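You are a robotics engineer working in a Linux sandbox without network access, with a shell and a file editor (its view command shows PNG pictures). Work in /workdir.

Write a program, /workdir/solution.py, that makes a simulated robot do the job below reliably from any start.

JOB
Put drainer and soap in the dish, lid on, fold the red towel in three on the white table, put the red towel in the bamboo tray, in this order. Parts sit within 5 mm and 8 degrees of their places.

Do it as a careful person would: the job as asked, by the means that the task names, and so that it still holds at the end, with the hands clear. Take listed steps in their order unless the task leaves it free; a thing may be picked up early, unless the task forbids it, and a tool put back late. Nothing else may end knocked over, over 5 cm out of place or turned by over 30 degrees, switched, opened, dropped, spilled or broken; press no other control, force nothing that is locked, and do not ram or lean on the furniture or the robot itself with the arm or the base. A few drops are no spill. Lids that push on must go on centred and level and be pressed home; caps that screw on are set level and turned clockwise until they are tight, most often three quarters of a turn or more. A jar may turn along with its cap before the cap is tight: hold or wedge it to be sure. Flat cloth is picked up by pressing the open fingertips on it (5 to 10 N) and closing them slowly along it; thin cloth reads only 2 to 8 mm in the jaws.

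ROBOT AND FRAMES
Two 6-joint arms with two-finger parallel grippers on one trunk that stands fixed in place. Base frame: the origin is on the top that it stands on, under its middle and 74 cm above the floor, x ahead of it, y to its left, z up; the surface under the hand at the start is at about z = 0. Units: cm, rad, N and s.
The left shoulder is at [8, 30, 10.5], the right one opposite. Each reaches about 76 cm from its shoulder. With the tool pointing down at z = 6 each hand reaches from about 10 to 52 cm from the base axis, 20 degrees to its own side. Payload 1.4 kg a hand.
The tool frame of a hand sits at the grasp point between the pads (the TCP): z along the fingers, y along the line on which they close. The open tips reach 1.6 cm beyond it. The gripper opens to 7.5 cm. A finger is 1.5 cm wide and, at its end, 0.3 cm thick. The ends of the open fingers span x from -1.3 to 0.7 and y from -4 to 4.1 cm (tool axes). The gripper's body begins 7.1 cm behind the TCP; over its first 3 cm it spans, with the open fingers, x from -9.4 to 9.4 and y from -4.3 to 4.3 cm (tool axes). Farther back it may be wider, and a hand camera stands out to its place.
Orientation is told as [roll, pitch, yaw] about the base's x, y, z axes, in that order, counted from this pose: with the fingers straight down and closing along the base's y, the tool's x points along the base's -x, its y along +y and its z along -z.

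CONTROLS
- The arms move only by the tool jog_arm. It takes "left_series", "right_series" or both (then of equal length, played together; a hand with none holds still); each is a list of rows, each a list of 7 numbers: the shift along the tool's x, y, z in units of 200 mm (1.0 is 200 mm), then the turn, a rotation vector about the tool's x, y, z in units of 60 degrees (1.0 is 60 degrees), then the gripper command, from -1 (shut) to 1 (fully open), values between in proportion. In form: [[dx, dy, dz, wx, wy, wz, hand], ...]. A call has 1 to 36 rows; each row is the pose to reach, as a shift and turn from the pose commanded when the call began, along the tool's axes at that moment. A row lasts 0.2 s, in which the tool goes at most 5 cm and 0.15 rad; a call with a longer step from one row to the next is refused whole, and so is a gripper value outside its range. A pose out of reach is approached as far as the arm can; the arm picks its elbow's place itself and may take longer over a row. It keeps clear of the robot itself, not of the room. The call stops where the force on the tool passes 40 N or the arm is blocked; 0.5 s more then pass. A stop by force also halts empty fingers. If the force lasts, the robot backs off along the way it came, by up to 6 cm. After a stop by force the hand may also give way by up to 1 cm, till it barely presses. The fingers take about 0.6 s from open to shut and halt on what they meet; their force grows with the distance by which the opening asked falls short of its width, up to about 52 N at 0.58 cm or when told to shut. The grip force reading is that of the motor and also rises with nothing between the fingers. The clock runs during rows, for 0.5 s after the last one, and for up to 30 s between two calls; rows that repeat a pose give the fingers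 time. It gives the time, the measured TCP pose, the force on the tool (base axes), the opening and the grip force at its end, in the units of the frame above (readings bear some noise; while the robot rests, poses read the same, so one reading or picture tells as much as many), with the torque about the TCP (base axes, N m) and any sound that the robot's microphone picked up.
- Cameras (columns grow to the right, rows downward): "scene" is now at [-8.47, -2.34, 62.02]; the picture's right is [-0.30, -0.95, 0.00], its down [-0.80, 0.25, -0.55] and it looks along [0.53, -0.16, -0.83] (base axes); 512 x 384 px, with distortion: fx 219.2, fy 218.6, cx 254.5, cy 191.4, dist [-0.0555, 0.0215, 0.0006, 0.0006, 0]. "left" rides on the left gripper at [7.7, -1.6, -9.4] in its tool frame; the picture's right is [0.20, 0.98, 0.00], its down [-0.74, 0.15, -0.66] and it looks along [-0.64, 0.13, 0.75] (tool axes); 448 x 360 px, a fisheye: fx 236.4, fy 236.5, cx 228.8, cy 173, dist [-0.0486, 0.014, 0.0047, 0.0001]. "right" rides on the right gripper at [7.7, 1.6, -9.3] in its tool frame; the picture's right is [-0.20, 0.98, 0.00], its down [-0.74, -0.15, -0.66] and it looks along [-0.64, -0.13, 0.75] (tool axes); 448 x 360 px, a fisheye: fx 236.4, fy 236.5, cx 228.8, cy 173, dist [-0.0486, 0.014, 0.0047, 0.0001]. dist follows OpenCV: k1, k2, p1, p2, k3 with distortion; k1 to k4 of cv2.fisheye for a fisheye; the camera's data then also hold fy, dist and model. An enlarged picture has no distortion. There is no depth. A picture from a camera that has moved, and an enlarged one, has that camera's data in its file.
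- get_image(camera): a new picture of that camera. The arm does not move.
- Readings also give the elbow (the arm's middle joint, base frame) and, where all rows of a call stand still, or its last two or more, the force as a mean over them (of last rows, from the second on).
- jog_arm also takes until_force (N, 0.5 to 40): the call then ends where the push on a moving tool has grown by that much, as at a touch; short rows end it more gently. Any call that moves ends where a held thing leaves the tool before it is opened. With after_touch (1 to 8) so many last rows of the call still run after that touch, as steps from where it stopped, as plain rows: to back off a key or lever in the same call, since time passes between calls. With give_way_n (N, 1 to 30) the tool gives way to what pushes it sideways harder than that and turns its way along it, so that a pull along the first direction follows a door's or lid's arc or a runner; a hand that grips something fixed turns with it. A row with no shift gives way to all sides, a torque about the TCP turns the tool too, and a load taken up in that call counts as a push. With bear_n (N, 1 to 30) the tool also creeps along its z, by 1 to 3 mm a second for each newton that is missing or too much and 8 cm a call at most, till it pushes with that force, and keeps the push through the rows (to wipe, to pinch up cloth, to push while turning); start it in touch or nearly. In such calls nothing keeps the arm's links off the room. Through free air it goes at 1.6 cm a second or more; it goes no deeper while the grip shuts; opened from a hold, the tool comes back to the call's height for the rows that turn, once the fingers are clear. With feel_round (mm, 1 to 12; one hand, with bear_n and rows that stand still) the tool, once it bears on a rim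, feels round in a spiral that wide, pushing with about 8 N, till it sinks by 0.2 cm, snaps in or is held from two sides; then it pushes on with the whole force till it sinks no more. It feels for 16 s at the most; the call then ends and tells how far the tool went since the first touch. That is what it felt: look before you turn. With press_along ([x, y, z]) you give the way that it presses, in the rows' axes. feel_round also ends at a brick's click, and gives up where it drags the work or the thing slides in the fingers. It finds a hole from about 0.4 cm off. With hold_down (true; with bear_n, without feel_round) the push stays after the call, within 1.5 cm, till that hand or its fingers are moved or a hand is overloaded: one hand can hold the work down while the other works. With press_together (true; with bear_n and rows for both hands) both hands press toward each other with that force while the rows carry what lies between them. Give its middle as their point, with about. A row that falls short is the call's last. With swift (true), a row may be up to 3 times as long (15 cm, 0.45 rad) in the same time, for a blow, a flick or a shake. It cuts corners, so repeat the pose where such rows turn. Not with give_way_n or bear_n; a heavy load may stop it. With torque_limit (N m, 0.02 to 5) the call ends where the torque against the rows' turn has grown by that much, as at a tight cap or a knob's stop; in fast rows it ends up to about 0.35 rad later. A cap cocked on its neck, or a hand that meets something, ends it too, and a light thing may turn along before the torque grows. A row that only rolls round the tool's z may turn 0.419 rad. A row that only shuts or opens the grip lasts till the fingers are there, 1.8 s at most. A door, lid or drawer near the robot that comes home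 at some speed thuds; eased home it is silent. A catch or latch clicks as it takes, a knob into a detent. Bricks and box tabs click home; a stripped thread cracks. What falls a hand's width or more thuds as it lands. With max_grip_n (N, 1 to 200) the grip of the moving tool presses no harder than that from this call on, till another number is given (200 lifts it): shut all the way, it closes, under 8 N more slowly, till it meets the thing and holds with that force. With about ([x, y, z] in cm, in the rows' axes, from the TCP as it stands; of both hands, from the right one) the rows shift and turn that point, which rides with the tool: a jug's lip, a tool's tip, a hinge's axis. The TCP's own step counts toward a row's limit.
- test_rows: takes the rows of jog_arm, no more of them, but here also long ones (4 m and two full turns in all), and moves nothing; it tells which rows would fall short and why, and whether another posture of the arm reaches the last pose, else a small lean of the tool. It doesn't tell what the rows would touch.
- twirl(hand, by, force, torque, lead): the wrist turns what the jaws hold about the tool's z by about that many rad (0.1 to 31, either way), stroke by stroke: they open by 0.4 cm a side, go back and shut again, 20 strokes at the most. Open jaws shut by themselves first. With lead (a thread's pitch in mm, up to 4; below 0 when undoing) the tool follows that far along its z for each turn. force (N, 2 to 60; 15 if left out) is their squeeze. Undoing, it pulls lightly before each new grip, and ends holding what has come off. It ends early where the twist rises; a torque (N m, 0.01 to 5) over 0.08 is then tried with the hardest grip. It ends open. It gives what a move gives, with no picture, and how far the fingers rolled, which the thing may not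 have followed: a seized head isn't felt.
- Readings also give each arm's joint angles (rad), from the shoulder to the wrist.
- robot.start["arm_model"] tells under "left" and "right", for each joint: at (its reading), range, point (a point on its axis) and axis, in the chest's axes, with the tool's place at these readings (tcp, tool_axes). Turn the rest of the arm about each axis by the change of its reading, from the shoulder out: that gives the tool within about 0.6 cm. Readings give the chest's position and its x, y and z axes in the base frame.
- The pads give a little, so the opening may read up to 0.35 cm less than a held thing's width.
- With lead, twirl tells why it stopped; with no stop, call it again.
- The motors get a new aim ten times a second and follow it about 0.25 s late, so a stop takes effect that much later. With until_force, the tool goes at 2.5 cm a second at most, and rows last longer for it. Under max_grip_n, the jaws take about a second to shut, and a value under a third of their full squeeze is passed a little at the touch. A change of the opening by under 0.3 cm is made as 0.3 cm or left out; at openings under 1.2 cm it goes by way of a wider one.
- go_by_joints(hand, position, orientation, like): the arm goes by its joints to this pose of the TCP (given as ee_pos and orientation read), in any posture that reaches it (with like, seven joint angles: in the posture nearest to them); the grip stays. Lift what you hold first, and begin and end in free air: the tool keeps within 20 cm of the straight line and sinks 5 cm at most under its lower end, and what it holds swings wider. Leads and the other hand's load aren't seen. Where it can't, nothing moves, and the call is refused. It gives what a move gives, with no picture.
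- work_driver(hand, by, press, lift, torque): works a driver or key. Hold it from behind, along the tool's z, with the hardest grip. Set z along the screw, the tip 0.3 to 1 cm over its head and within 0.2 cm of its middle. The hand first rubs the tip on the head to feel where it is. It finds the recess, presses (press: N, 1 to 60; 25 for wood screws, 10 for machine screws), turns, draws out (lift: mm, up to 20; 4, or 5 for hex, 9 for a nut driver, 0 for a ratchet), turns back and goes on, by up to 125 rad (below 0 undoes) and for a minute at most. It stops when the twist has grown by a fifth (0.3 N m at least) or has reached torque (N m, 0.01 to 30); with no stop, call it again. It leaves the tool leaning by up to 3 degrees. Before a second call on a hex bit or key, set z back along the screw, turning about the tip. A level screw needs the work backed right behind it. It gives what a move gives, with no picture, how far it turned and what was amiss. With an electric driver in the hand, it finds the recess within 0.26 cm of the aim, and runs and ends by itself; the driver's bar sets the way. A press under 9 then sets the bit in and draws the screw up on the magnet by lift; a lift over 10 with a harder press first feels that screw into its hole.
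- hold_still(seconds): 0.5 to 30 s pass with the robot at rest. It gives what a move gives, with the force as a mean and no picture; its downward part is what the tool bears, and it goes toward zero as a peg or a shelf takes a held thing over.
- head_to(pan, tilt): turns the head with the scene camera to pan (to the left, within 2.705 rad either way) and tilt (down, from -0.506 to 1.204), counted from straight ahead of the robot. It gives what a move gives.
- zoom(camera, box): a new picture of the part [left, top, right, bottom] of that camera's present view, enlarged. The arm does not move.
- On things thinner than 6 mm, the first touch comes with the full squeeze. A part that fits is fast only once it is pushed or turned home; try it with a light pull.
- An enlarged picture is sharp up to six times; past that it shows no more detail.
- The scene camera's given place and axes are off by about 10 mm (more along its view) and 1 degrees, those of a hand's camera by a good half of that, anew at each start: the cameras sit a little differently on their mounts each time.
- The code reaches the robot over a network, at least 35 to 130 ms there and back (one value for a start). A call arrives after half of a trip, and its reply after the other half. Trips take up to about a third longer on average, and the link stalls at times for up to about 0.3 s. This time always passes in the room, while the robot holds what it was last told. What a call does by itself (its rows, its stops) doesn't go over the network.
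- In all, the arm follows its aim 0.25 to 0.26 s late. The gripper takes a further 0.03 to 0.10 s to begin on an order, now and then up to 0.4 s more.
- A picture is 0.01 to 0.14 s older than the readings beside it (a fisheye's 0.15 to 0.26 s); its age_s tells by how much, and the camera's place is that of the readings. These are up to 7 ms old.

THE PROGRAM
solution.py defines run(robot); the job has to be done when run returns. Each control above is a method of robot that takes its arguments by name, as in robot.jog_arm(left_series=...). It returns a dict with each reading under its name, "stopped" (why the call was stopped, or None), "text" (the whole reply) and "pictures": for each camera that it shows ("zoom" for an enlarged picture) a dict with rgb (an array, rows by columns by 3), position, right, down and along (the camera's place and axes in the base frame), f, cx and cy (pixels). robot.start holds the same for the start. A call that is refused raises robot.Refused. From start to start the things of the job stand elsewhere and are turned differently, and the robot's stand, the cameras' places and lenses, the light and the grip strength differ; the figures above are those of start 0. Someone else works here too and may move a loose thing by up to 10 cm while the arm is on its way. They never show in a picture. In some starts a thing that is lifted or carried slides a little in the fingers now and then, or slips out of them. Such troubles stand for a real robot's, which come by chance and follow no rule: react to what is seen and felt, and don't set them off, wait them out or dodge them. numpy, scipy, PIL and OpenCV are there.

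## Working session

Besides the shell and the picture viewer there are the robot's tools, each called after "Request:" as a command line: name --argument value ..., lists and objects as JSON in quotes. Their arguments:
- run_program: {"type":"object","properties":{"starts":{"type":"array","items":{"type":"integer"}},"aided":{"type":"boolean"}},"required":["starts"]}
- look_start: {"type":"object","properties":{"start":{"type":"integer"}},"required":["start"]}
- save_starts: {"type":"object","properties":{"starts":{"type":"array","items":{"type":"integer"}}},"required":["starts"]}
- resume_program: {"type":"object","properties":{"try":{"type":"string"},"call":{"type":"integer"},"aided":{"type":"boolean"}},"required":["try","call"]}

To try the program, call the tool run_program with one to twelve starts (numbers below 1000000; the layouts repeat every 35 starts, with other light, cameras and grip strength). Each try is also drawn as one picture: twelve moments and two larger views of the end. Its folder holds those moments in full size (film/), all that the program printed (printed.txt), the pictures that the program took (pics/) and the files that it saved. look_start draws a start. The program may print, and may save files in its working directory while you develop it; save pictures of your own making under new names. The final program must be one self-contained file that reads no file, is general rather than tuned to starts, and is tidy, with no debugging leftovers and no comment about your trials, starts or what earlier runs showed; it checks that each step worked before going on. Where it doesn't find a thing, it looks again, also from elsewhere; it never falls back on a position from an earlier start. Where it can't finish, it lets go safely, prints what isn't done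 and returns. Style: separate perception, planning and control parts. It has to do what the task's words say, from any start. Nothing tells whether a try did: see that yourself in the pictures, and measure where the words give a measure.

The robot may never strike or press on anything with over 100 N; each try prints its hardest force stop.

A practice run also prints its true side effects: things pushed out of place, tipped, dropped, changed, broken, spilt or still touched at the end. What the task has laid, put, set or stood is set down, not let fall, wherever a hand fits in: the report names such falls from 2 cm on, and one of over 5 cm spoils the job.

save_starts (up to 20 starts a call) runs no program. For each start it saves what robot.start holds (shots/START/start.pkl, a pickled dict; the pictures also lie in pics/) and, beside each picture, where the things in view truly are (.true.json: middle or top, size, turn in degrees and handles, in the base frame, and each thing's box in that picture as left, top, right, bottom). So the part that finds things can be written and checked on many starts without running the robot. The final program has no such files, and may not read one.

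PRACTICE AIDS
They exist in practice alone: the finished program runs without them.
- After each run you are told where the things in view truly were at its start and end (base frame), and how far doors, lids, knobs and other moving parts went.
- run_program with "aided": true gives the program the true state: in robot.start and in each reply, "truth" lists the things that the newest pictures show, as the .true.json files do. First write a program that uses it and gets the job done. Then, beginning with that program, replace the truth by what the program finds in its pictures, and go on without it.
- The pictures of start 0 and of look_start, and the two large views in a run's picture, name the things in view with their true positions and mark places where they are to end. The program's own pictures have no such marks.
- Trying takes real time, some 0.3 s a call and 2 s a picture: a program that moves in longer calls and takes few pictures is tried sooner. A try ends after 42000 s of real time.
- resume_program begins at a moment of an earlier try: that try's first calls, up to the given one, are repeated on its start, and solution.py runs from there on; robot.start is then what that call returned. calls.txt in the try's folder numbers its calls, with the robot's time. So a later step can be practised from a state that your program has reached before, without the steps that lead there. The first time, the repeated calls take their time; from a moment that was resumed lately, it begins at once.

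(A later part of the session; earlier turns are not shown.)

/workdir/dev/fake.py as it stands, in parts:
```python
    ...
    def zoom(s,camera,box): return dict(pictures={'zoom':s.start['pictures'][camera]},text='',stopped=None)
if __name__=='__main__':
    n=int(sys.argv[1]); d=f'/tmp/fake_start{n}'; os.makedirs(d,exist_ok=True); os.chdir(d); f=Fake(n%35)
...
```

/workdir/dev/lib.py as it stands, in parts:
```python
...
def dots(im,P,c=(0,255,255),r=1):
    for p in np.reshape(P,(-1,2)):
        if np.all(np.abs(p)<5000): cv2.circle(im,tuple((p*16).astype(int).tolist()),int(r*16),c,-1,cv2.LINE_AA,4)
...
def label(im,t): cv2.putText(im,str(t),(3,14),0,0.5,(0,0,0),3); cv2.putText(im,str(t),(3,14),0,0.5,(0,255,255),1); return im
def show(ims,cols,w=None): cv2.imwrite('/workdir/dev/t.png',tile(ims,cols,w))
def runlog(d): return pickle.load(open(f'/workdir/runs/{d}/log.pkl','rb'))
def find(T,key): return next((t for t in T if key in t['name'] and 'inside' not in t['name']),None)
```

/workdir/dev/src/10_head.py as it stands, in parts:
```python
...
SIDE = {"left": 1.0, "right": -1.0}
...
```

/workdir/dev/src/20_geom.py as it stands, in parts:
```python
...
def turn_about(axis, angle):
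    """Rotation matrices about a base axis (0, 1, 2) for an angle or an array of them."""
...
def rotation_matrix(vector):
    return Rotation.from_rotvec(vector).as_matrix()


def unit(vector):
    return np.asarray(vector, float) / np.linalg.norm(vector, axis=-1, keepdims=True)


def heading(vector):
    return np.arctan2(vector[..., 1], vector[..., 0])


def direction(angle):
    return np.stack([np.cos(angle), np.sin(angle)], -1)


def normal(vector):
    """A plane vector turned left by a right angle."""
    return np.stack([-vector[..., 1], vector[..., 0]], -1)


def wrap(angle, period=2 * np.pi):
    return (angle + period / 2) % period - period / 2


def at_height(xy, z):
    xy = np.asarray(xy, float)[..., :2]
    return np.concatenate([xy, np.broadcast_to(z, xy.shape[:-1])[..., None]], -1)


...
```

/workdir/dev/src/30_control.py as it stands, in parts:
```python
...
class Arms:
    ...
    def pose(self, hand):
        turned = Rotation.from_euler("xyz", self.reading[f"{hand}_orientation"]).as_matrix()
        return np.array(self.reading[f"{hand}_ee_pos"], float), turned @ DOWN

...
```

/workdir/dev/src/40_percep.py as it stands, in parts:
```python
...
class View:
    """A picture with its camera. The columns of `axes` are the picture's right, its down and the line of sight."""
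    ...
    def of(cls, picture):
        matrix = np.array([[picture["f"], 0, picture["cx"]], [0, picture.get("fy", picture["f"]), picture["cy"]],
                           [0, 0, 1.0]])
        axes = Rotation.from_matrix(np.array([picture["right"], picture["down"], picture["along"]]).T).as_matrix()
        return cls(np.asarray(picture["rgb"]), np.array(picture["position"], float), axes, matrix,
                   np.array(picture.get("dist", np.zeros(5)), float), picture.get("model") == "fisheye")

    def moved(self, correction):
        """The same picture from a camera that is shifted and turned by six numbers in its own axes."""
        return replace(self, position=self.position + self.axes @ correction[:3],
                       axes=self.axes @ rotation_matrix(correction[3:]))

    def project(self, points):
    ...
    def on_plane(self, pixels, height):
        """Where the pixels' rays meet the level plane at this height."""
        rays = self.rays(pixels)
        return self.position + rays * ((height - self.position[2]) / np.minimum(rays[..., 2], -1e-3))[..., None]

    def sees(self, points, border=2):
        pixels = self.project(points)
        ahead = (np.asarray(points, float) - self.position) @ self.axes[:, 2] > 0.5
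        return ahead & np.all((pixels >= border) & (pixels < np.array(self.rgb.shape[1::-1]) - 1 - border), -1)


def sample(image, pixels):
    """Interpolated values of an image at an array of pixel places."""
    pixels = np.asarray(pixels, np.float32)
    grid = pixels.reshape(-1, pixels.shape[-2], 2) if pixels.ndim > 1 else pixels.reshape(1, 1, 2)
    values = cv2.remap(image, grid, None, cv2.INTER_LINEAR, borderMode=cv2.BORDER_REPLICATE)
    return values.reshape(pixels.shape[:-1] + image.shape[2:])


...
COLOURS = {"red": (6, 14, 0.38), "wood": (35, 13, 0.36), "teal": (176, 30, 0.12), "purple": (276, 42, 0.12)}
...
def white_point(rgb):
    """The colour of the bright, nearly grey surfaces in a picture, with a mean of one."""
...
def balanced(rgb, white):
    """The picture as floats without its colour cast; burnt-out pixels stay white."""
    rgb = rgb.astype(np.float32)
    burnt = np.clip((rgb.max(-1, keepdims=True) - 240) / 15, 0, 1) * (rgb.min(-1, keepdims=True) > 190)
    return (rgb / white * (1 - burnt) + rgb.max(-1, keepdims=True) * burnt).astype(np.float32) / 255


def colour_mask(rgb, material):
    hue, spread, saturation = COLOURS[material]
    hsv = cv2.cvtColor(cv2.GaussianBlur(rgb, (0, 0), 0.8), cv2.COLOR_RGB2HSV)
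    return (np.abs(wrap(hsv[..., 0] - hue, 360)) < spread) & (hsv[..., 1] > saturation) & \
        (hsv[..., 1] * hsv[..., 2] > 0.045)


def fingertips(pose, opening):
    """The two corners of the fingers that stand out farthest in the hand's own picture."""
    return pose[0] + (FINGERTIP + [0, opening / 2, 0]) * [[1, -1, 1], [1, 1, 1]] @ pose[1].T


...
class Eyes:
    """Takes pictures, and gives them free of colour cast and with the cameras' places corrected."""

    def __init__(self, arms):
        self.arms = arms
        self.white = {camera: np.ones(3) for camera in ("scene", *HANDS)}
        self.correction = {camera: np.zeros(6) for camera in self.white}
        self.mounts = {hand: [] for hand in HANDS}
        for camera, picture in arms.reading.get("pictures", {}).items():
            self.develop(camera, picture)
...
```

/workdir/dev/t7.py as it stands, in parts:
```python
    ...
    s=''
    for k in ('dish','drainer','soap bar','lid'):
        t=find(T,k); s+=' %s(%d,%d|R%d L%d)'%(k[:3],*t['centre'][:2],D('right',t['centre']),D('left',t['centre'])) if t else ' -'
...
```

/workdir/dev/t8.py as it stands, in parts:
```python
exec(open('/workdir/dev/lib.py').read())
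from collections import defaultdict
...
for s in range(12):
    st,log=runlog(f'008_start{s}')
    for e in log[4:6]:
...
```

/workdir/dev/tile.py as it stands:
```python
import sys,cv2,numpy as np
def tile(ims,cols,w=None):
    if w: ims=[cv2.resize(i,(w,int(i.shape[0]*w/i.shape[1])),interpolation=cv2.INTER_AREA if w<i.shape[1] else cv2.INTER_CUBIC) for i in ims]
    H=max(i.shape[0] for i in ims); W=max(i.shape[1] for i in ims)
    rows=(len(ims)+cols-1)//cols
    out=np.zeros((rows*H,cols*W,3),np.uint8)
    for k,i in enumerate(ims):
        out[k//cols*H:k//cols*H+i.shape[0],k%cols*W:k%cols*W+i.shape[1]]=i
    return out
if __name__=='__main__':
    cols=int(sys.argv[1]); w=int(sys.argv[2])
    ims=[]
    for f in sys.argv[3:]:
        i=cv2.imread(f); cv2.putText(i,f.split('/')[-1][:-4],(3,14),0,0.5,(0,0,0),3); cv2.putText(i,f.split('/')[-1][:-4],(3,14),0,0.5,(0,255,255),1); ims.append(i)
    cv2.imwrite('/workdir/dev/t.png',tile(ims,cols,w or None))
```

View /workdir/dev/t.png

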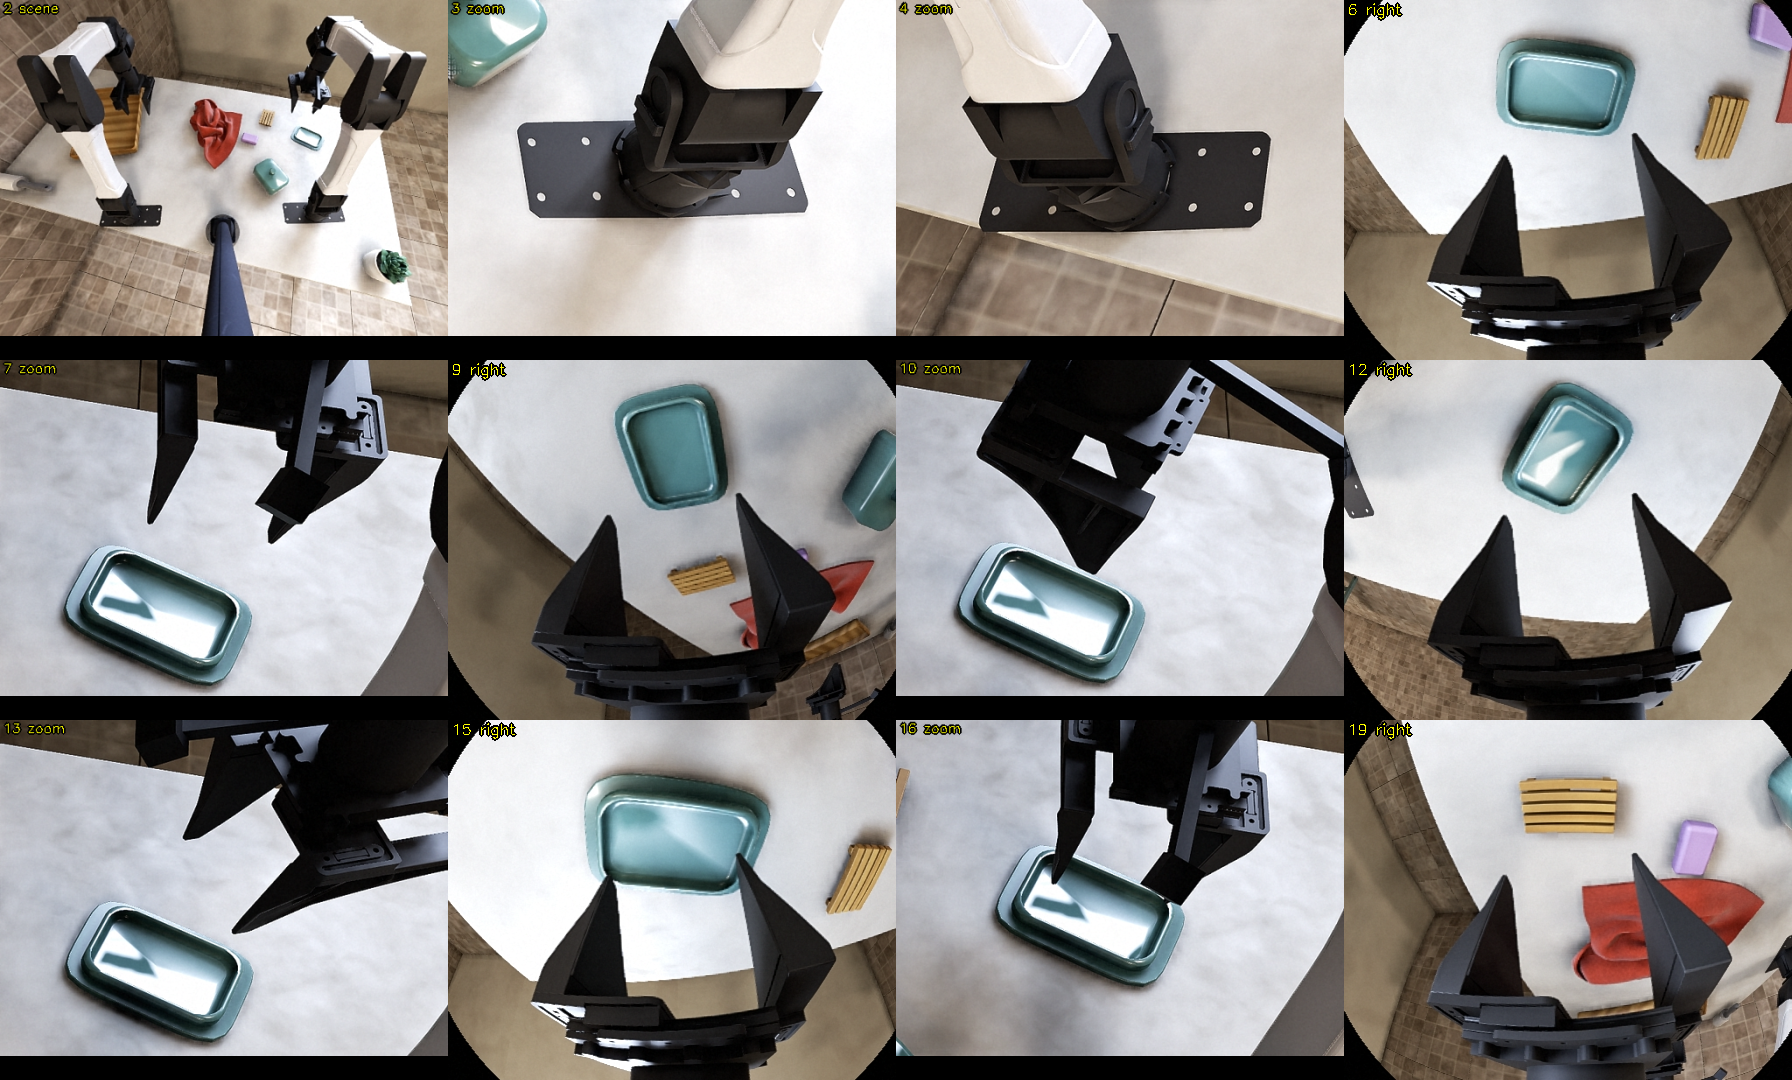

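```bash
cd /workdir && cat > dev/src/42_things.py <<'E'
# ======================================================================================================================
# Perception: rigid things
# ======================================================================================================================

def rounded_ring(half_length, half_width, radius, height):
    angles = np.radians(np.arange(0, 91, 15)[None] + np.arange(0, 360, 90)[:, None])
    corners = np.array([[1, 1], [-1, 1], [-1, -1], [1, -1]]) * (half_length - radius, half_width - radius)
    return at_height((corners[:, None] + radius * direction(angles)).reshape(-1, 2), height)


class Shape:
    """A thing as the convex hull of rounded rings. Its origin is the middle of its foot, and x runs along its length."""

    def __init__(self, name, material, height, rings):
        self.name, self.material, self.height = name, material, height
        self.points = np.concatenate([rounded_ring(*ring) for ring in rings])
        self.half = self.points[:, :2].max(0)


DISH = Shape("dish", "teal", 1.3, [(6.2, 4.6, 2.0, 0.05), (6.2, 4.6, 2.0, 0.35), (5.05, 3.45, 1.0, 1.25)])
DRAINER = Shape("drainer", "wood", 1.3, [(4.2, 2.6, 0.1, 0.7), (4.2, 2.6, 0.1, 1.3)])
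SOAP = Shape("soap", "purple", 1.9, [(2.8, 1.7, 0.3, 0.08), (3.1, 2.0, 0.6, 0.55), (3.1, 2.0, 0.6, 1.35),
                                     (2.8, 1.7, 0.3, 1.82)])
LID = Shape("lid", "teal", 6.3, [(5.7, 4.1, 1.5, 0.0), (5.7, 4.1, 1.5, 3.6), (5.45, 3.85, 1.25, 4.2),
                                 (4.9, 3.3, 0.8, 4.45)])
TRAY = Shape("tray", "wood", 2.8, [(18.3, 12.3, 1.5, 0.0), (18.5, 12.5, 1.6, 0.4), (18.5, 12.5, 1.6, 2.6),
                                   (18.3, 12.3, 1.5, 2.8)])
PLATE_HOLES = np.array([[4, 21, 0.1], [8, 21, 0.1], [4, 25, 0.1], [8, 25, 0.1], [4, 35, 0.1], [4, 39, 0.1]])


def standing(xy, yaw, height=0.0):
    return at_height(xy, height), turn_about(2, yaw)


def yaw_of(pose):
    return heading(pose[1][:, 0])


def placed(points, pose):
    return pose[0] + points @ pose[1].T


def find_holes(view, holes):
    """Pairs of a base plate's hole and the pixel at which a close-up shows it."""
    brightness = cv2.GaussianBlur(view.rgb.max(-1), (0, 0), 1.0)
    size = np.linalg.norm(view.project(holes[0] + [0, 0.55, 0]) - view.project(holes[0]))
    plate = cv2.morphologyEx(brightness, cv2.MORPH_OPEN, np.ones((int(2 * size), int(2 * size))))
    table = np.percentile(brightness, 80)
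    labels, count = ndimage.label((brightness - plate > 0.35 * (table - plate)) & (plate < 0.62 * table))
    spots = []
    for index, box in enumerate(ndimage.find_objects(labels), 1):
        rows, columns = np.nonzero(labels[box] == index)
        extent = np.array([np.ptp(columns), np.ptp(rows)]) + 1
        if extent.min() > 0.7 * size and extent.max() < 1.5 * size and len(rows) > 0.65 * extent.prod():
            spots.append((columns.mean() + box[1].start, rows.mean() + box[0].start))
    if not spots:
        return []
    offsets = np.array(spots)[None] - view.project(holes)[:, None]
    misses = np.linalg.norm(offsets[None] - offsets.reshape(-1, 1, 1, 2), axis=-1)
    votes = (misses.min(2) < 1.2 * size).sum(1) - np.linalg.norm(offsets.reshape(-1, 2), axis=1) / (7 * size)
    misses = misses[votes.argmax()]
    return [(hole, spots[row.argmin()]) for hole, row in zip(holes, misses) if row.min() < 1.2 * size]


def scene_correction(whole, close_ups):
    """The shift of the scene camera that puts the holes of the base plates where the close-ups show them, or None."""
    holes, pixels = [], []
    for hand, view in close_ups.items():
        found = find_holes(view, PLATE_HOLES * [1, SIDE[hand], 1])
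        if len(found) < 3:
            return None
        holes += [hole for hole, _ in found]
        pixels += [whole.project(view.position + view.rays(pixel)) for _, pixel in found]
    spread = np.array([0.6, 0.6, 0.9, 0.011, 0.011, 0.011])
    fit = least_squares(lambda x: np.append((whole.moved(x * spread).project(holes) - pixels).ravel() / 0.08, x),
                        np.zeros(6), loss="soft_l1", f_scale=2.0)
    return fit.x * spread


def outline(view, shape, pose, count=96):
    """Evenly spaced points of the thing's outline as this camera sees it, in the thing's own frame."""
    rays = placed(shape.points, pose) - view.position
    along = unit(rays.mean(0))
    right = unit(np.cross(view.axes[:, 1], along))
    flat = rays @ np.stack([right, np.cross(along, right)], 1) / (rays @ along)[:, None]
    hull = cv2.convexHull(flat.astype(np.float32), returnPoints=False)[:, 0]
    hull = np.append(hull, hull[0])
    length = np.append(0, np.cumsum(np.linalg.norm(np.diff(flat[hull], axis=0), axis=1)))
    marks = np.linspace(0, length[-1], count, endpoint=False)
    return np.stack([np.interp(marks, length, column) for column in shape.points[hull].T], 1)


def silhouette(view, shape, pose):
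    mask = np.zeros(view.rgb.shape[:2], np.uint8)
    pixels = view.project(placed(outline(view, shape, pose, 48), pose))
    return cv2.fillPoly(mask, [np.clip(np.round(pixels), -4000, 4000).astype(np.int32)], 1).astype(bool)


def edges_near(strength, hidden, pixels, reach):
    """For the points of an outline: the outward normal, the place of the material's edge, and whether there is one."""
    outward = -normal(unit(np.roll(pixels, -1, 0) - np.roll(pixels, 1, 0)))
    along = np.linspace(-1.4, 1.4, 57) * reach
    places = pixels[:, None] + outward[:, None] * along[:, None]
    step = along[1] - along[0]
    blur = max(1.0 / step, 1.0)
    profile = sample(strength, places)
    fall = -ndimage.gaussian_filter1d(profile, blur, axis=1, order=1) * blur * 2.5
    beyond = np.maximum.accumulate(ndimage.uniform_filter1d(profile, 5, axis=1)[:, ::-1], 1)[:, ::-1]
    beyond = beyond[:, np.minimum(np.arange(57) + int(3 * blur) + 2, 56)]
    best = (fall * (1.05 - beyond) * (np.abs(along) <= reach)).argmax(1).clip(1, 55)
    rows = np.arange(len(pixels))
    before, peak, after = (fall[rows, best + k] for k in (-1, 0, 1))
    offset = along[best] + step * np.clip((before - after) / np.minimum(2 * (before - 2 * peak + after), -1e-6), -1, 1)
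    edges = pixels + outward * offset[:, None]
    inside = np.all((edges > 3) & (edges < np.array(strength.shape[::-1]) - 4), 1)
    unknown = (sample(hidden, edges) > 0.1) | (sample(hidden, pixels) > 0.1) | ~inside
    return outward, edges, (peak > 0.2) & ~unknown, unknown


def shifted(pose, change):
    return pose[0] + change[:3], rotation_matrix(change[3:]) @ pose[1]


ON_TABLE = np.array([5, 5, 1e-3, 1e-4, 1e-4, 1])


def fit_outline(view, shape, pose, spread=ON_TABLE, hidden=None, reaches=(1.2, 0.6, 0.3, 0.25)):
    """The pose near this one in which the outline lies on the picture's edges.

    Also gives the share of the outline's visible part that agrees, and the share of it that is visible.
    """
    strength = colour_strength(view.rgb, shape.material)
    hidden = np.zeros(strength.shape, np.float32) if hidden is None else hidden.astype(np.float32)
    change = np.zeros(6)
    for reach in reaches:
        now = shifted(pose, change * spread)
        points = outline(view, shape, now)
        scale = view.matrix[0, 0] / np.linalg.norm(now[0] - view.position)
        outward, edges, found, unknown = edges_near(strength, hidden, view.project(placed(points, now)),
                                                    max(reach * scale, 2.5))
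        noise = 0.03 * scale + 0.5

        def misses(x):
            return ((view.project(placed(points, shifted(pose, x * spread))) - edges) * outward).sum(1)

        def costs(x):
            error = misses(x)[found] / (noise + 0.25 * (reach - reaches[-1]) * scale)
            return np.append(np.sign(error) * np.sqrt(np.log1p(error ** 2)) * 0.6, x)

        change = least_squares(costs, change, method="lm", diff_step=1e-4, xtol=1e-4).x
    agrees = found & (np.abs(misses(change)) < 2 * noise)
    return shifted(pose, change * spread), agrees.sum() / max((~unknown).sum(), 1), (~unknown).mean()
E
python3 - <<'E'
import re
p='/workdir/dev/src/40_percep.py'; s=open(p).read()
old=s[s.index('def colour_mask'):s.index('def fingertips')]
new='''def colour_strength(rgb, material):
    """How much each pixel looks like the material, from 0 to 1."""
    hue, spread, saturation = COLOURS[material]
    hsv = cv2.cvtColor(cv2.GaussianBlur(rgb, (0, 0), 0.8), cv2.COLOR_RGB2HSV)
    by_hue = 0.5 + (spread - np.abs(wrap(hsv[..., 0] - hue, 360))) / (0.6 * spread)
    by_saturation = 0.5 + (hsv[..., 1] - saturation) / min(1.2 * saturation, 0.2)
    by_chroma = hsv[..., 1] * hsv[..., 2] / 0.045 - 0.5
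    return np.clip(np.minimum(np.minimum(by_hue, by_saturation), by_chroma), 0, 1)


def colour_mask(rgb, material):
    return colour_strength(rgb, material) > 0.5


'''
open(p,'w').write(s.replace(old,new))
E
cat > dev/t9.py <<'E'
exec(open('/workdir/dev/lib.py').read())
def load008(s):
    st,log=runlog(f'008_start{s}'); P=[(e[1],e[3]['pictures']) for e in log if 'pictures' in e[3] and e[3]['pictures']]
    whole=View.of(P[0][1]['scene']); w=white_point(whole.rgb); whole.rgb=balanced(whole.rgb,w); Z=[]
    for _,p in P[1:]:
        v=View.of(p['zoom']); v.rgb=balanced(v.rgb,w); Z.append(v)
    c=scene_correction(whole,{'right':Z[0],'left':Z[1]}); w2=whole.moved(c)
    Z=[replace(v,position=w2.position,axes=w2.axes@whole.axes.T@v.axes) for v in Z]
    return w2,Z,log[3][3]['truth'],c
def tpose(T,shape):
    t=find(T,{'soap':'soap bar'}.get(shape.name,shape.name))
    return None if t is None else standing(t['centre'][:2],np.radians(t['yaw']+(90 if shape is TRAY else 0)))
def u8(v): return np.ascontiguousarray((np.clip(v.rgb,0,1)*255).astype(np.uint8)[...,::-1])
if __name__=='__main__':
    ims=[]; E={}
    for s in range(12):
        whole,Z,T,c=load008(s); line=f'{s} {[len(find_holes(Z[i],PLATE_HOLES*[1,2*i-1,1])) for i in (0,1)]}'
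        for shape in (DISH,DRAINER,SOAP,LID,TRAY):
            p0=tpose(T,shape)
            if p0 is None: continue
            v=max(Z[2:],key=lambda v:v.matrix[0,0]*v.sees(placed(shape.points,p0)).all()-np.linalg.norm(v.project(p0[0])-[256,192]))
            p,ag,vis=fit_outline(v,shape,p0); e=np.array([*(p[0]-p0[0])[:2],np.degrees(wrap(yaw_of(p)-yaw_of(p0)))]); E.setdefault(shape.name,[]).append(e)
            line+=f' | {shape.name[:3]} {e[0]:.2f} {e[1]:.2f} {e[2]:.1f} {ag:.2f}'
            if s in (0,1,3,5):
                im=u8(v); px=v.project(placed(outline(v,shape,p),p)); dots(im,px,(0,0,255),1); c0=px.mean(0).astype(int); r=int(np.ptp(px,axis=0).max()/2+12); im=cv2.getRectSubPix(im,(2*r,2*r),tuple(map(float,c0))); ims.append(cv2.resize(im,(380,380),interpolation=cv2.INTER_CUBIC))
        print(line)
    for k,e in E.items(): print(k,np.mean(e,0),np.std(e,0))
    show(ims,5,380)
E
python3 dev/t9.py
```

```text
0 [6, 6] | dis 0.28 -0.17 0.7 0.56 | dra -0.19 0.21 -0.9 0.53 | soa -0.10 -0.02 -0.8 0.86 | lid 0.32 -0.26 -8.2 0.27 | tra -0.12 0.05 -0.5 0.95
1 [6, 5] | dis 0.05 -0.03 0.9 0.55 | dra -0.22 0.04 -0.2 0.94 | soa -0.31 -0.01 -0.4 1.00 | lid 0.26 0.10 -6.9 0.27
2 [6, 5] | dis 0.20 -0.12 -0.2 0.71 | dra -0.01 0.04 0.1 0.95 | soa 0.26 -0.09 -0.6 0.90 | lid 0.05 -0.07 -0.5 0.51
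3 [6, 6] | dis 0.13 -0.12 -1.3 0.61 | dra -0.12 0.07 0.1 0.92 | soa 0.09 -0.05 -0.7 1.00 | lid 0.51 -0.01 0.6 0.46 | tra 0.06 0.13 -0.4 0.98
4 [6, 6] | dis 0.27 -0.12 0.4 0.47 | dra -0.10 0.08 -0.1 0.65 | soa 0.02 0.00 0.5 1.00 | lid 0.06 0.09 -0.2 0.38 | tra -0.04 0.08 -0.4 0.91
5 [6, 6] | dis 0.12 -0.13 -0.7 0.65 | dra 0.11 -0.12 -0.1 0.83 | soa 0.18 -0.11 -1.2 0.90 | lid 0.10 -0.03 0.0 0.32 | tra 0.03 0.35 -0.1 0.81
6 [6, 6] | dis 0.10 -0.07 0.4 0.64 | dra -0.22 0.12 -0.5 0.96 | soa -0.33 -0.01 0.0 1.00 | lid 0.46 -0.09 5.0 0.27 | tra -0.06 0.06 -0.3 0.69
7 [6, 6] | dis -0.22 0.41 -2.2 0.44 | dra -0.17 0.72 1.0 0.74 | soa -0.59 0.69 1.0 1.00 | lid -0.03 0.43 2.5 0.36 | tra -0.78 0.41 0.3 0.54
8 [6, 6] | dis 0.21 -0.15 0.2 0.69 | dra -0.05 0.09 -0.1 0.91 | soa 0.08 -0.01 0.1 0.71 | lid 0.58 -0.56 3.7 0.27 | tra -0.06 0.10 -0.1 0.97
9 [6, 6] | dis 0.18 -0.10 1.0 0.60 | dra -0.08 0.07 -0.5 0.92 | soa 0.07 -0.05 0.4 1.00 | lid -0.08 0.08 -0.3 0.38 | tra -0.05 0.13 0.5 0.94
10 [6, 6] | dis -0.14 0.04 0.1 0.61 | dra -0.36 0.20 0.0 0.74 | soa -0.24 -0.06 0.2 1.00 | lid 0.56 -0.33 -4.4 0.28 | tra -0.26 -0.07 0.3 0.74
11 [6, 6] | dis 0.12 -0.08 -1.2 0.62 | dra -0.06 0.13 -0.1 0.71 | soa 0.02 -0.02 0.1 1.00 | lid 0.03 0.20 -0.6 0.40 | tra 0.03 0.07 0.1 0.99
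dish [ 0.11 -0.05 -0.16] [0.15 0.15 0.96]
drainer [-0.12  0.14 -0.1 ] [0.12 0.19 0.44]
soap [-0.07  0.02 -0.11] [0.24 0.2  0.61]
lid [ 0.24 -0.04 -0.76] [0.23 0.25 3.8 ]
tray [-0.13  0.13 -0.05] [0.24 0.14 0.31]
```

View /workdir/dev/t.png

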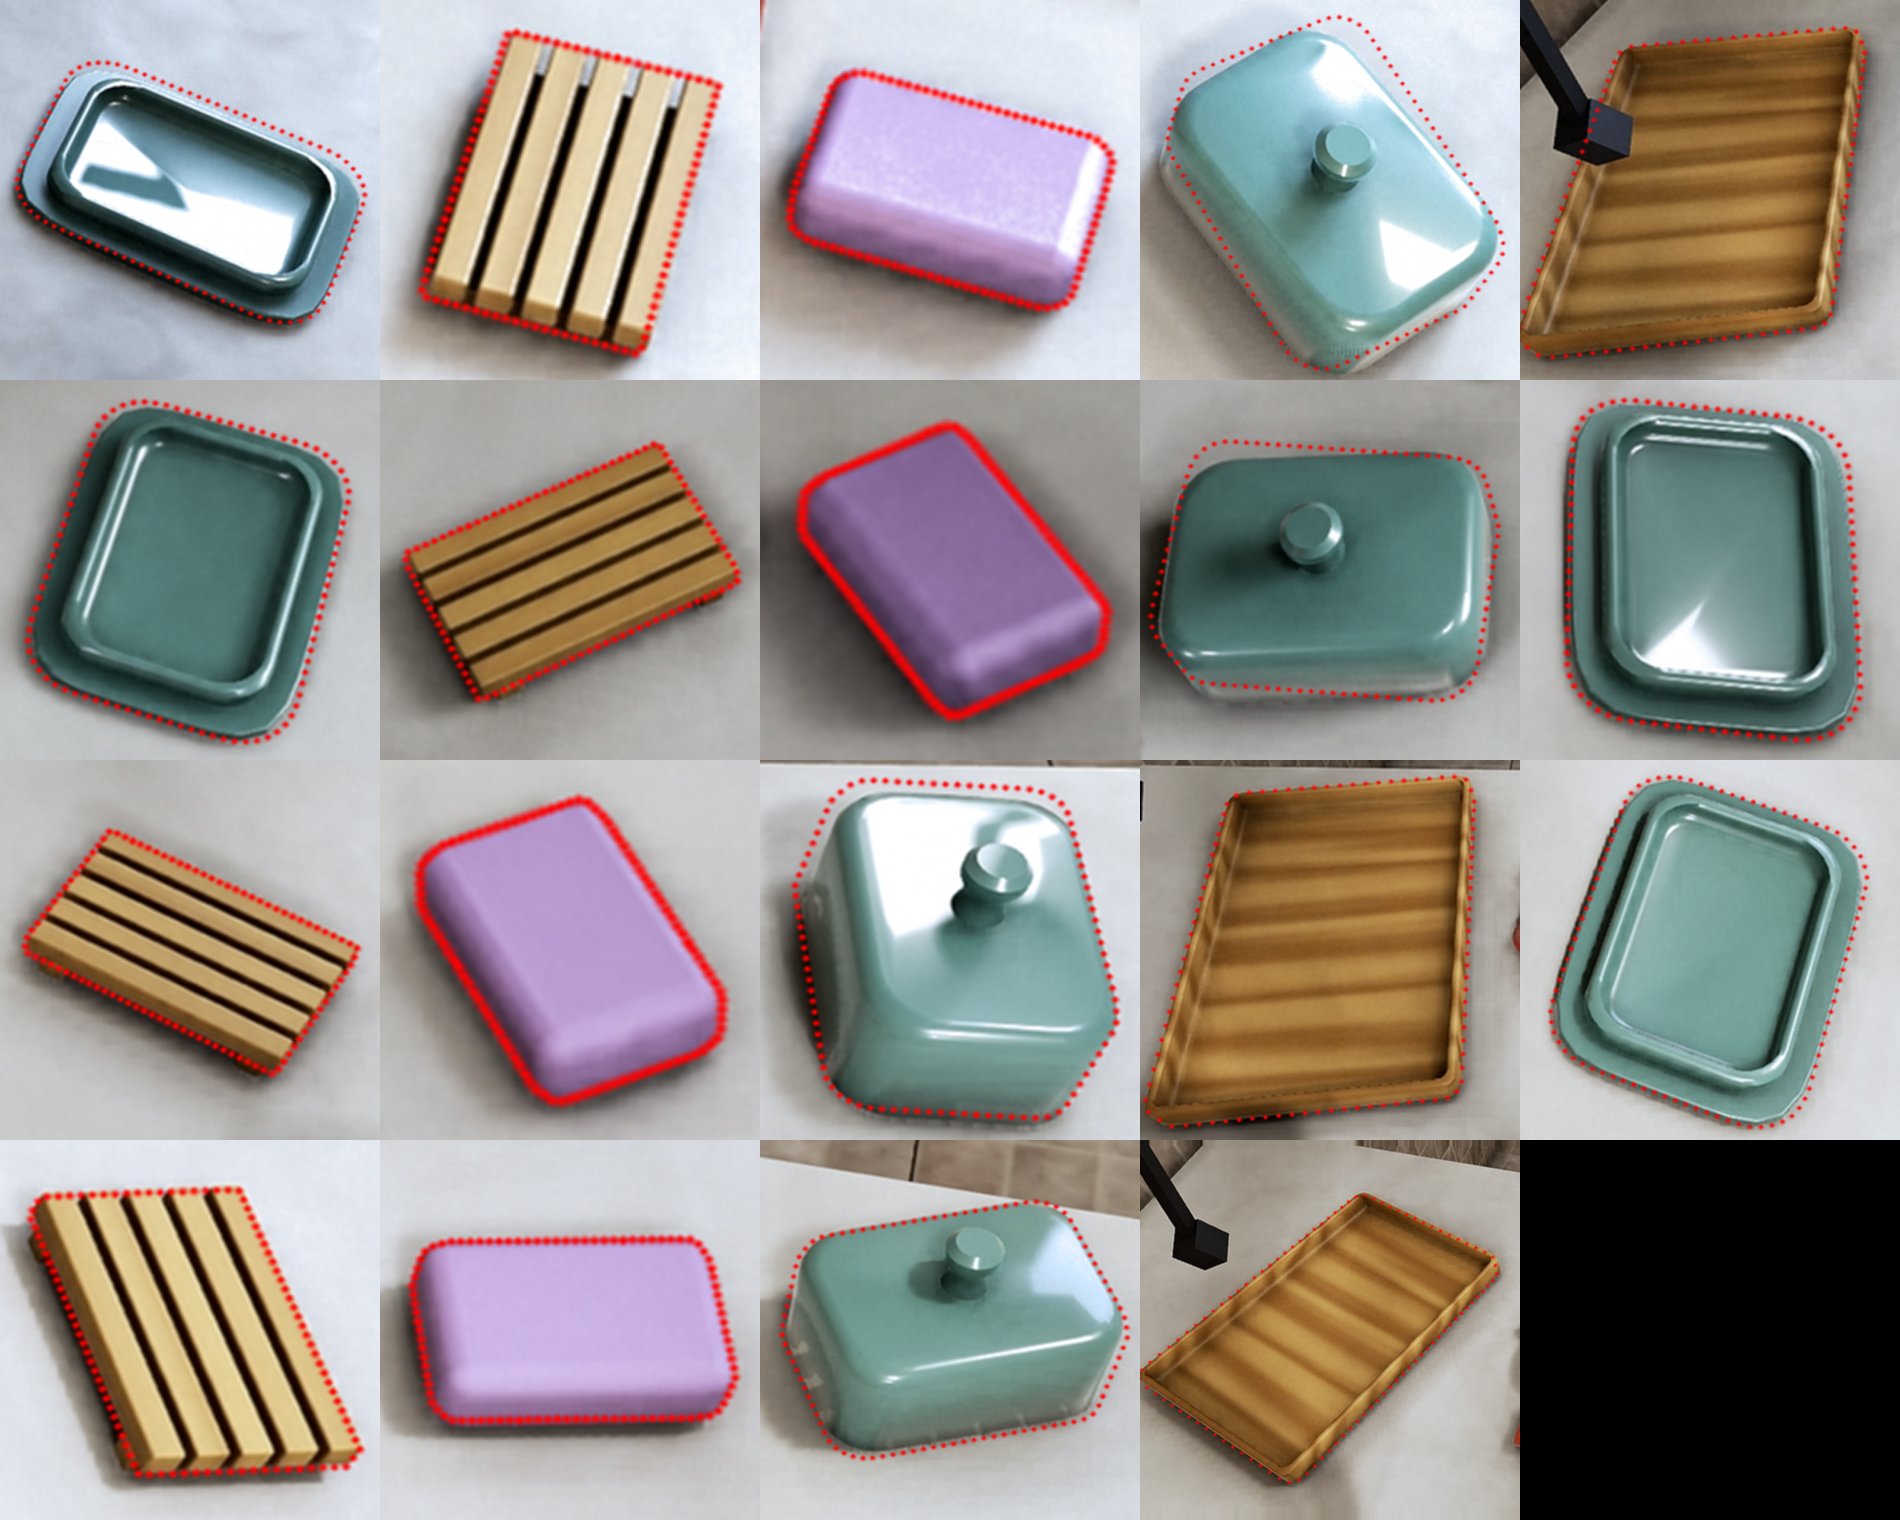

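```bash
cd /workdir && cat > dev/t10.py <<'E'
exec(open('/workdir/dev/t9.py').read().split("if __name__")[0])
D=[load008(s) for s in range(12)]
def pick(Z,shape,p0): return max(Z[2:],key=lambda v:v.matrix[0,0]*v.sees(placed(shape.points,p0)).all()-np.linalg.norm(v.project(p0[0])-[256,192]))
ims=[]
g=np.stack(np.meshgrid(np.arange(-7,7,0.02),np.arange(-5.2,5.2,0.02)),-1)
for shape,zs in ((DISH,(0.4,1.3)),(LID,(0.0,3.6,4.4,6.3))):
  for z in zs:
    acc=[]
    for s,(whole,Z,T,c) in enumerate(D):
        if s in (7,10,6,1): continue
        p0=tpose(T,shape); v=pick(Z,shape,p0); im=sample(v.rgb,v.project(placed(at_height(g,z),p0))); gr=cv2.GaussianBlur(im,(0,0),2); m=np.sqrt((cv2.Sobel(gr,-1,1,0)**2+cv2.Sobel(gr,-1,0,1)**2).sum(-1)); m=np.sqrt(m); acc+=[m,m[::-1],m[:,::-1],m[::-1,::-1]]
    m=np.mean(acc,0); im=cv2.cvtColor((m/m.max()*255).astype(np.uint8),cv2.COLOR_GRAY2BGR)
    for x in range(-6,7):
        for y in range(-5,6): dots(im,np.array([(x+7)*50,(y+5.2)*50]),(0,0,255),1.5)
    ims.append(label(im,f'{shape.name} z={z}'))
    print(shape.name,z,'x',[round(-7+0.02*i,2) for i in range(351,699) if (r:=m[230:290].mean(0))[i]==r[i-5:i+6].max() and r[i]>0.45*m.max()],'y',[round(-5.2+0.02*i,2) for i in range(261,519) if (r:=m[:,320:380].mean(1))[i]==r[i-5:i+6].max() and r[i]>0.45*m.max()])
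show(ims,3,630)
whole,Z,T,c=D[7]
for i in (0,1):
    print([(h[:2].tolist(),(Z[i].on_plane(np.array(p),0.1)-h)[:2].round(2).tolist()) for h,p in find_holes(Z[i],PLATE_HOLES*[1,2*i-1,1])])
print(c)
E
python3 dev/t10.py
```

```text
dish 0.4 x [4.34, 4.58, 4.96, 5.44, 6.14] y [2.6, 3.0, 3.32, 3.8, 4.1, 4.56, 4.7]
dish 1.3 x [4.36, 4.88, 6.48] y [2.62, 3.32, 3.9]
lid 0.0 x [0.04, 0.32, 0.72, 0.96, 1.16, 1.52, 1.68, 1.92, 2.44, 2.88, 3.0, 3.28, 3.86, 4.44, 4.98, 5.2, 5.72, 6.16, 6.86] y [0.1, 0.44, 0.9, 1.26, 2.06, 2.36, 2.62, 3.0, 3.26, 3.8, 4.02, 4.32, 4.66, 4.98]
lid 3.6 x [0.12, 0.8, 5.16, 5.66, 6.1] y [0.12, 0.48, 0.84, 1.14, 1.44, 2.88, 3.04, 3.76, 3.98, 4.16]
lid 4.4 x [0.24, 0.86, 4.9, 5.2, 5.58, 5.84] y [0.2, 0.52, 0.86, 1.46, 1.72, 2.08, 3.56, 3.76]
lid 6.3 x [0.76, 1.24, 1.7, 4.76, 5.04, 5.2, 5.48] y [0.74, 1.24, 2.0, 2.3, 2.5, 2.66]
[([4.0, -21.0], [-0.09, -0.02]), ([8.0, -21.0], [-0.09, 0.05]), ([4.0, -25.0], [-0.03, -0.03]), ([8.0, -25.0], [-0.04, 0.05]), ([4.0, -35.0], [0.08, -0.03]), ([4.0, -39.0], [0.13, -0.04])]
[([4.0, 21.0], [-0.59, -0.01]), ([8.0, 21.0], [-0.61, 0.02]), ([4.0, 25.0], [-0.65, -0.01]), ([8.0, 25.0], [-0.66, 0.01]), ([4.0, 35.0], [-0.76, -0.03]), ([4.0, 39.0], [-0.81, -0.04])]
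[-0.75  0.46 -0.7   0.    0.   -0.01]
```

View /workdir/dev/t.png

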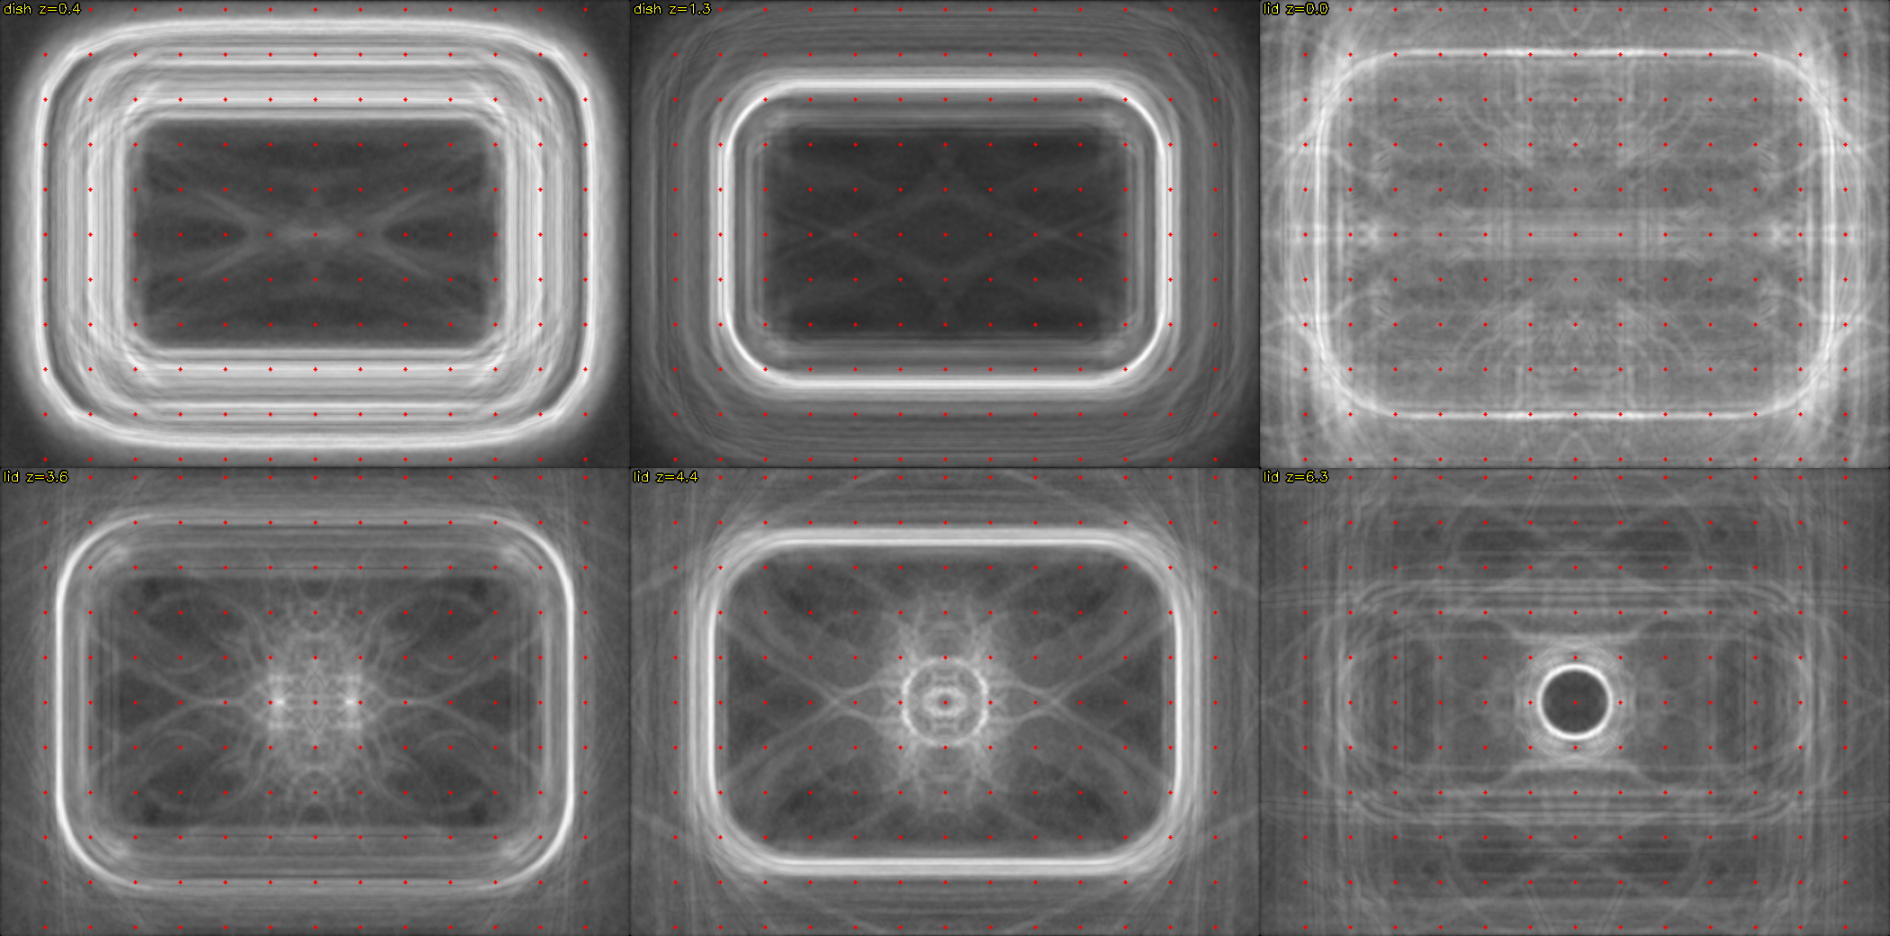

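```bash
cd /workdir && python3 - <<'E'
p='/workdir/dev/src/42_things.py'; s=open(p).read()
old=s[s.index("    fit = least_squares(lambda x: np.append((whole.moved"):s.index("def outline")]
new='''    holes, pixels = np.array(holes), np.array(pixels)
    while len(holes) >= 6:
        fit = least_squares(lambda x: np.append((whole.moved(x * spread).project(holes) - pixels).ravel() / 0.08, x),
                            np.zeros(6))
        misses = np.linalg.norm(fit.fun[:-6].reshape(-1, 2), axis=1)
        if misses.max() < 4:
            return fit.x * spread
        holes, pixels = np.delete(holes, misses.argmax(), 0), np.delete(pixels, misses.argmax(), 0)
    return None


'''
open(p,'w').write(s.replace(old,new))
E
cat > dev/t11.py <<'E'
exec(open('/workdir/dev/t9.py').read().split("if __name__")[0])
D=[load008(s) for s in range(12)]
def pick(Z,shape,p0): return max(Z[2:],key=lambda v:v.matrix[0,0]*v.sees(placed(shape.points,p0)).all()-np.linalg.norm(v.project(p0[0])-[256,192]))
def dish(x): return Shape('dish','teal',1.3,[(x[0]-x[6],x[1]-x[6],x[2]-x[6],0.0),(x[0],x[1],x[2],x[3]),(4.9+x[4],3.3+x[4],1.5+x[4],x[5])])
def lid(x): return Shape('lid','teal',6.3,[(x[0],x[1],x[2],0.0),(x[0],x[1],x[2],x[3]),(x[0]-x[4],x[1]-x[4],x[2]-x[4],x[5]),(x[0]-x[6],x[1]-x[6],x[2]-x[6],x[7])])
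for f,x0,zmin in ((dish,[6.14,4.56,2.8,0.2,0.15,1.2,0.1],-1),(lid,[5.7,4.1,2.1,3.5,0.2,4.0,0.6,4.2],3.0)):
    x=np.array(x0+[0.]*36); n=len(x0)
    for it in range(4):
        sh=f(x); obs=[]
        for s,(whole,Z,T,c) in enumerate(D):
            p0=tpose(T,sh); v=pick(Z,sh,p0); d=x[n+3*s:n+3*s+3]; p=shifted(p0,np.array([d[0],d[1],0,0,0,d[2]/10])); P=outline(v,sh,p); sc=v.matrix[0,0]/np.linalg.norm(p[0]-v.position)
            o,e,fd,_=edges_near(colour_strength(v.rgb,'teal'),np.zeros(v.rgb.shape[:2],np.float32),v.project(placed(P,p)),0.35*sc); fd&=P[:,2]>zmin; obs.append((v,p0,o[fd],e[fd],sc))
        def res(x):
            sh=f(x); R=[]
            for s,(v,p0,o,e,sc) in enumerate(obs):
                d=x[n+3*s:n+3*s+3]; p=shifted(p0,np.array([d[0],d[1],0,0,0,d[2]/10])); px=v.project(placed(sh.points,p)); R.append(((px@o.T).max(0)-(e*o).sum(1))/sc/0.1)
            return np.concatenate(R+[(x[:n]-x0)/0.15,x[n:]/0.1])
        fit=least_squares(res,x,loss='cauchy',max_nfev=15); x=fit.x
    print(x[:n],np.median(np.abs(fit.fun))*0.1); print(x[n:].reshape(-1,3).T)
E
python3 dev/t11.py
```

```text
[6.2  4.57 2.49 0.4  0.15 1.2  0.23] 0.03434606798344242
[[ 0.05 -0.12  0.1   0.    0.05  0.02 -0.02 -0.24  0.06  0.02 -0.31  0.01]
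 [-0.02  0.02 -0.06 -0.06 -0.01 -0.09  0.01  0.51 -0.04 -0.01  0.14 -0.02]
 [ 0.01  0.   -0.38 -0.02 -0.02 -0.03  0.27  0.12  0.32 -0.23  0.22  0.12]]
[5.66 4.06 2.09 3.61 0.13 4.01 0.6  4.2 ] 0.012881381178807903
[[ 0.01 -0.01  0.06  0.04 -0.01  0.24 -0.04  0.13 -0.08 -0.03 -0.07  0.01]
 [-0.01 -0.06 -0.08 -0.03 -0.06 -0.1  -0.06  0.29 -0.02 -0.02  0.03  0.04]
 [ 0.04  0.02 -0.1   0.01  0.02 -0.05 -0.01  0.1   0.05 -0.01  0.01 -0.05]]
```

```bash
cd /workdir && python3 - <<'E'
p='/workdir/dev/src/42_things.py'; s=open(p).read()
a=s.index('LID = Shape'); b=s.index('TRAY = Shape')
s=s[:a]+'''LID = Shape("lid", "teal", 6.3, [(5.67, 4.07, 2.1, 0.0), (5.67, 4.07, 2.1, 3.6), (5.54, 3.94, 1.97, 4.0),
                                 (5.07, 3.47, 1.5, 4.2)])
'''+s[b:]
open(p,'w').write(s)
E
cat > dev/t10.py <<'E'
exec(open('/workdir/dev/t9.py').read().split("if __name__")[0])
D=[load008(s) for s in range(12)]
def pick(Z,shape,p0): return max(Z[2:],key=lambda v:v.matrix[0,0]*v.sees(placed(shape.points,p0)).all()-np.linalg.norm(v.project(p0[0])-[256,192]))
ims=[]
g=np.stack(np.meshgrid(np.arange(-7,7,0.02),np.arange(-5.2,5.2,0.02)),-1)
for s in (1,2,4,6,8,9):
    whole,Z,T,c=D[s]; p0=tpose(T,DISH); v=pick(Z,DISH,p0); im=u8(replace(v,rgb=sample(v.rgb,v.project(placed(at_height(g,0.3),p0)))))
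    dots(im,(rounded_ring(6.2,4.6,2.5,0)[:,:2]+[7,5.2])*50,(0,0,255),1.5); ims.append(im)
show(ims,3,630)
whole,Z,T,c=D[7]
for i in (0,1):
    print([(h[:2].tolist(),(Z[i].on_plane(np.array(p),0.1)-h)[:2].round(2).tolist()) for h,p in find_holes(Z[i],PLATE_HOLES*[1,2*i-1,1])])
for d in D: print(d[3][:3],np.degrees(d[3][3:]))
E
python3 dev/t10.py
```

```text
[([4.0, -21.0], [-0.04, -0.03]), ([8.0, -21.0], [-0.04, 0.04]), ([4.0, -25.0], [0.03, -0.04]), ([8.0, -25.0], [0.02, 0.04]), ([4.0, -35.0], [0.16, -0.06]), ([4.0, -39.0], [0.22, -0.08])]
[([4.0, 21.0], [-0.63, -0.03]), ([8.0, 21.0], [-0.65, 0.02]), ([4.0, 25.0], [-0.69, -0.03]), ([8.0, 25.0], [-0.71, 0.0]), ([4.0, 35.0], [-0.83, -0.07]), ([4.0, 39.0], [-0.89, -0.09])]
[-0.18 -0.38 -1.14] [0.46 0.44 0.85]
[ 1.45  0.3  -1.53] [-0.18 -0.19 -0.45]
[-0.82 -0.02  0.98] [-0.35  0.31 -0.49]
[ 0.39  0.25 -0.64] [-0.38  0.15 -0.05]
[-0.31 -0.   -0.21] [0.02 1.18 0.09]
[ 0.17 -0.15 -0.86] [-0.91  0.07 -0.07]
[-0.47  0.14 -0.45] [0.21 1.07 0.81]
[-0.83  0.61 -0.74] [ 0.21  0.02 -0.94]
[ 0.25  0.28 -0.64] [-0.37  0.88 -0.33]
[-0.18 -0.02  0.38] [ 0.3  -0.51  0.46]
[-1.24  0.63 -2.09] [0.   0.04 0.27]
[-1.01 -0.22 -1.23] [-0.18 -0.16 -1.11]
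```

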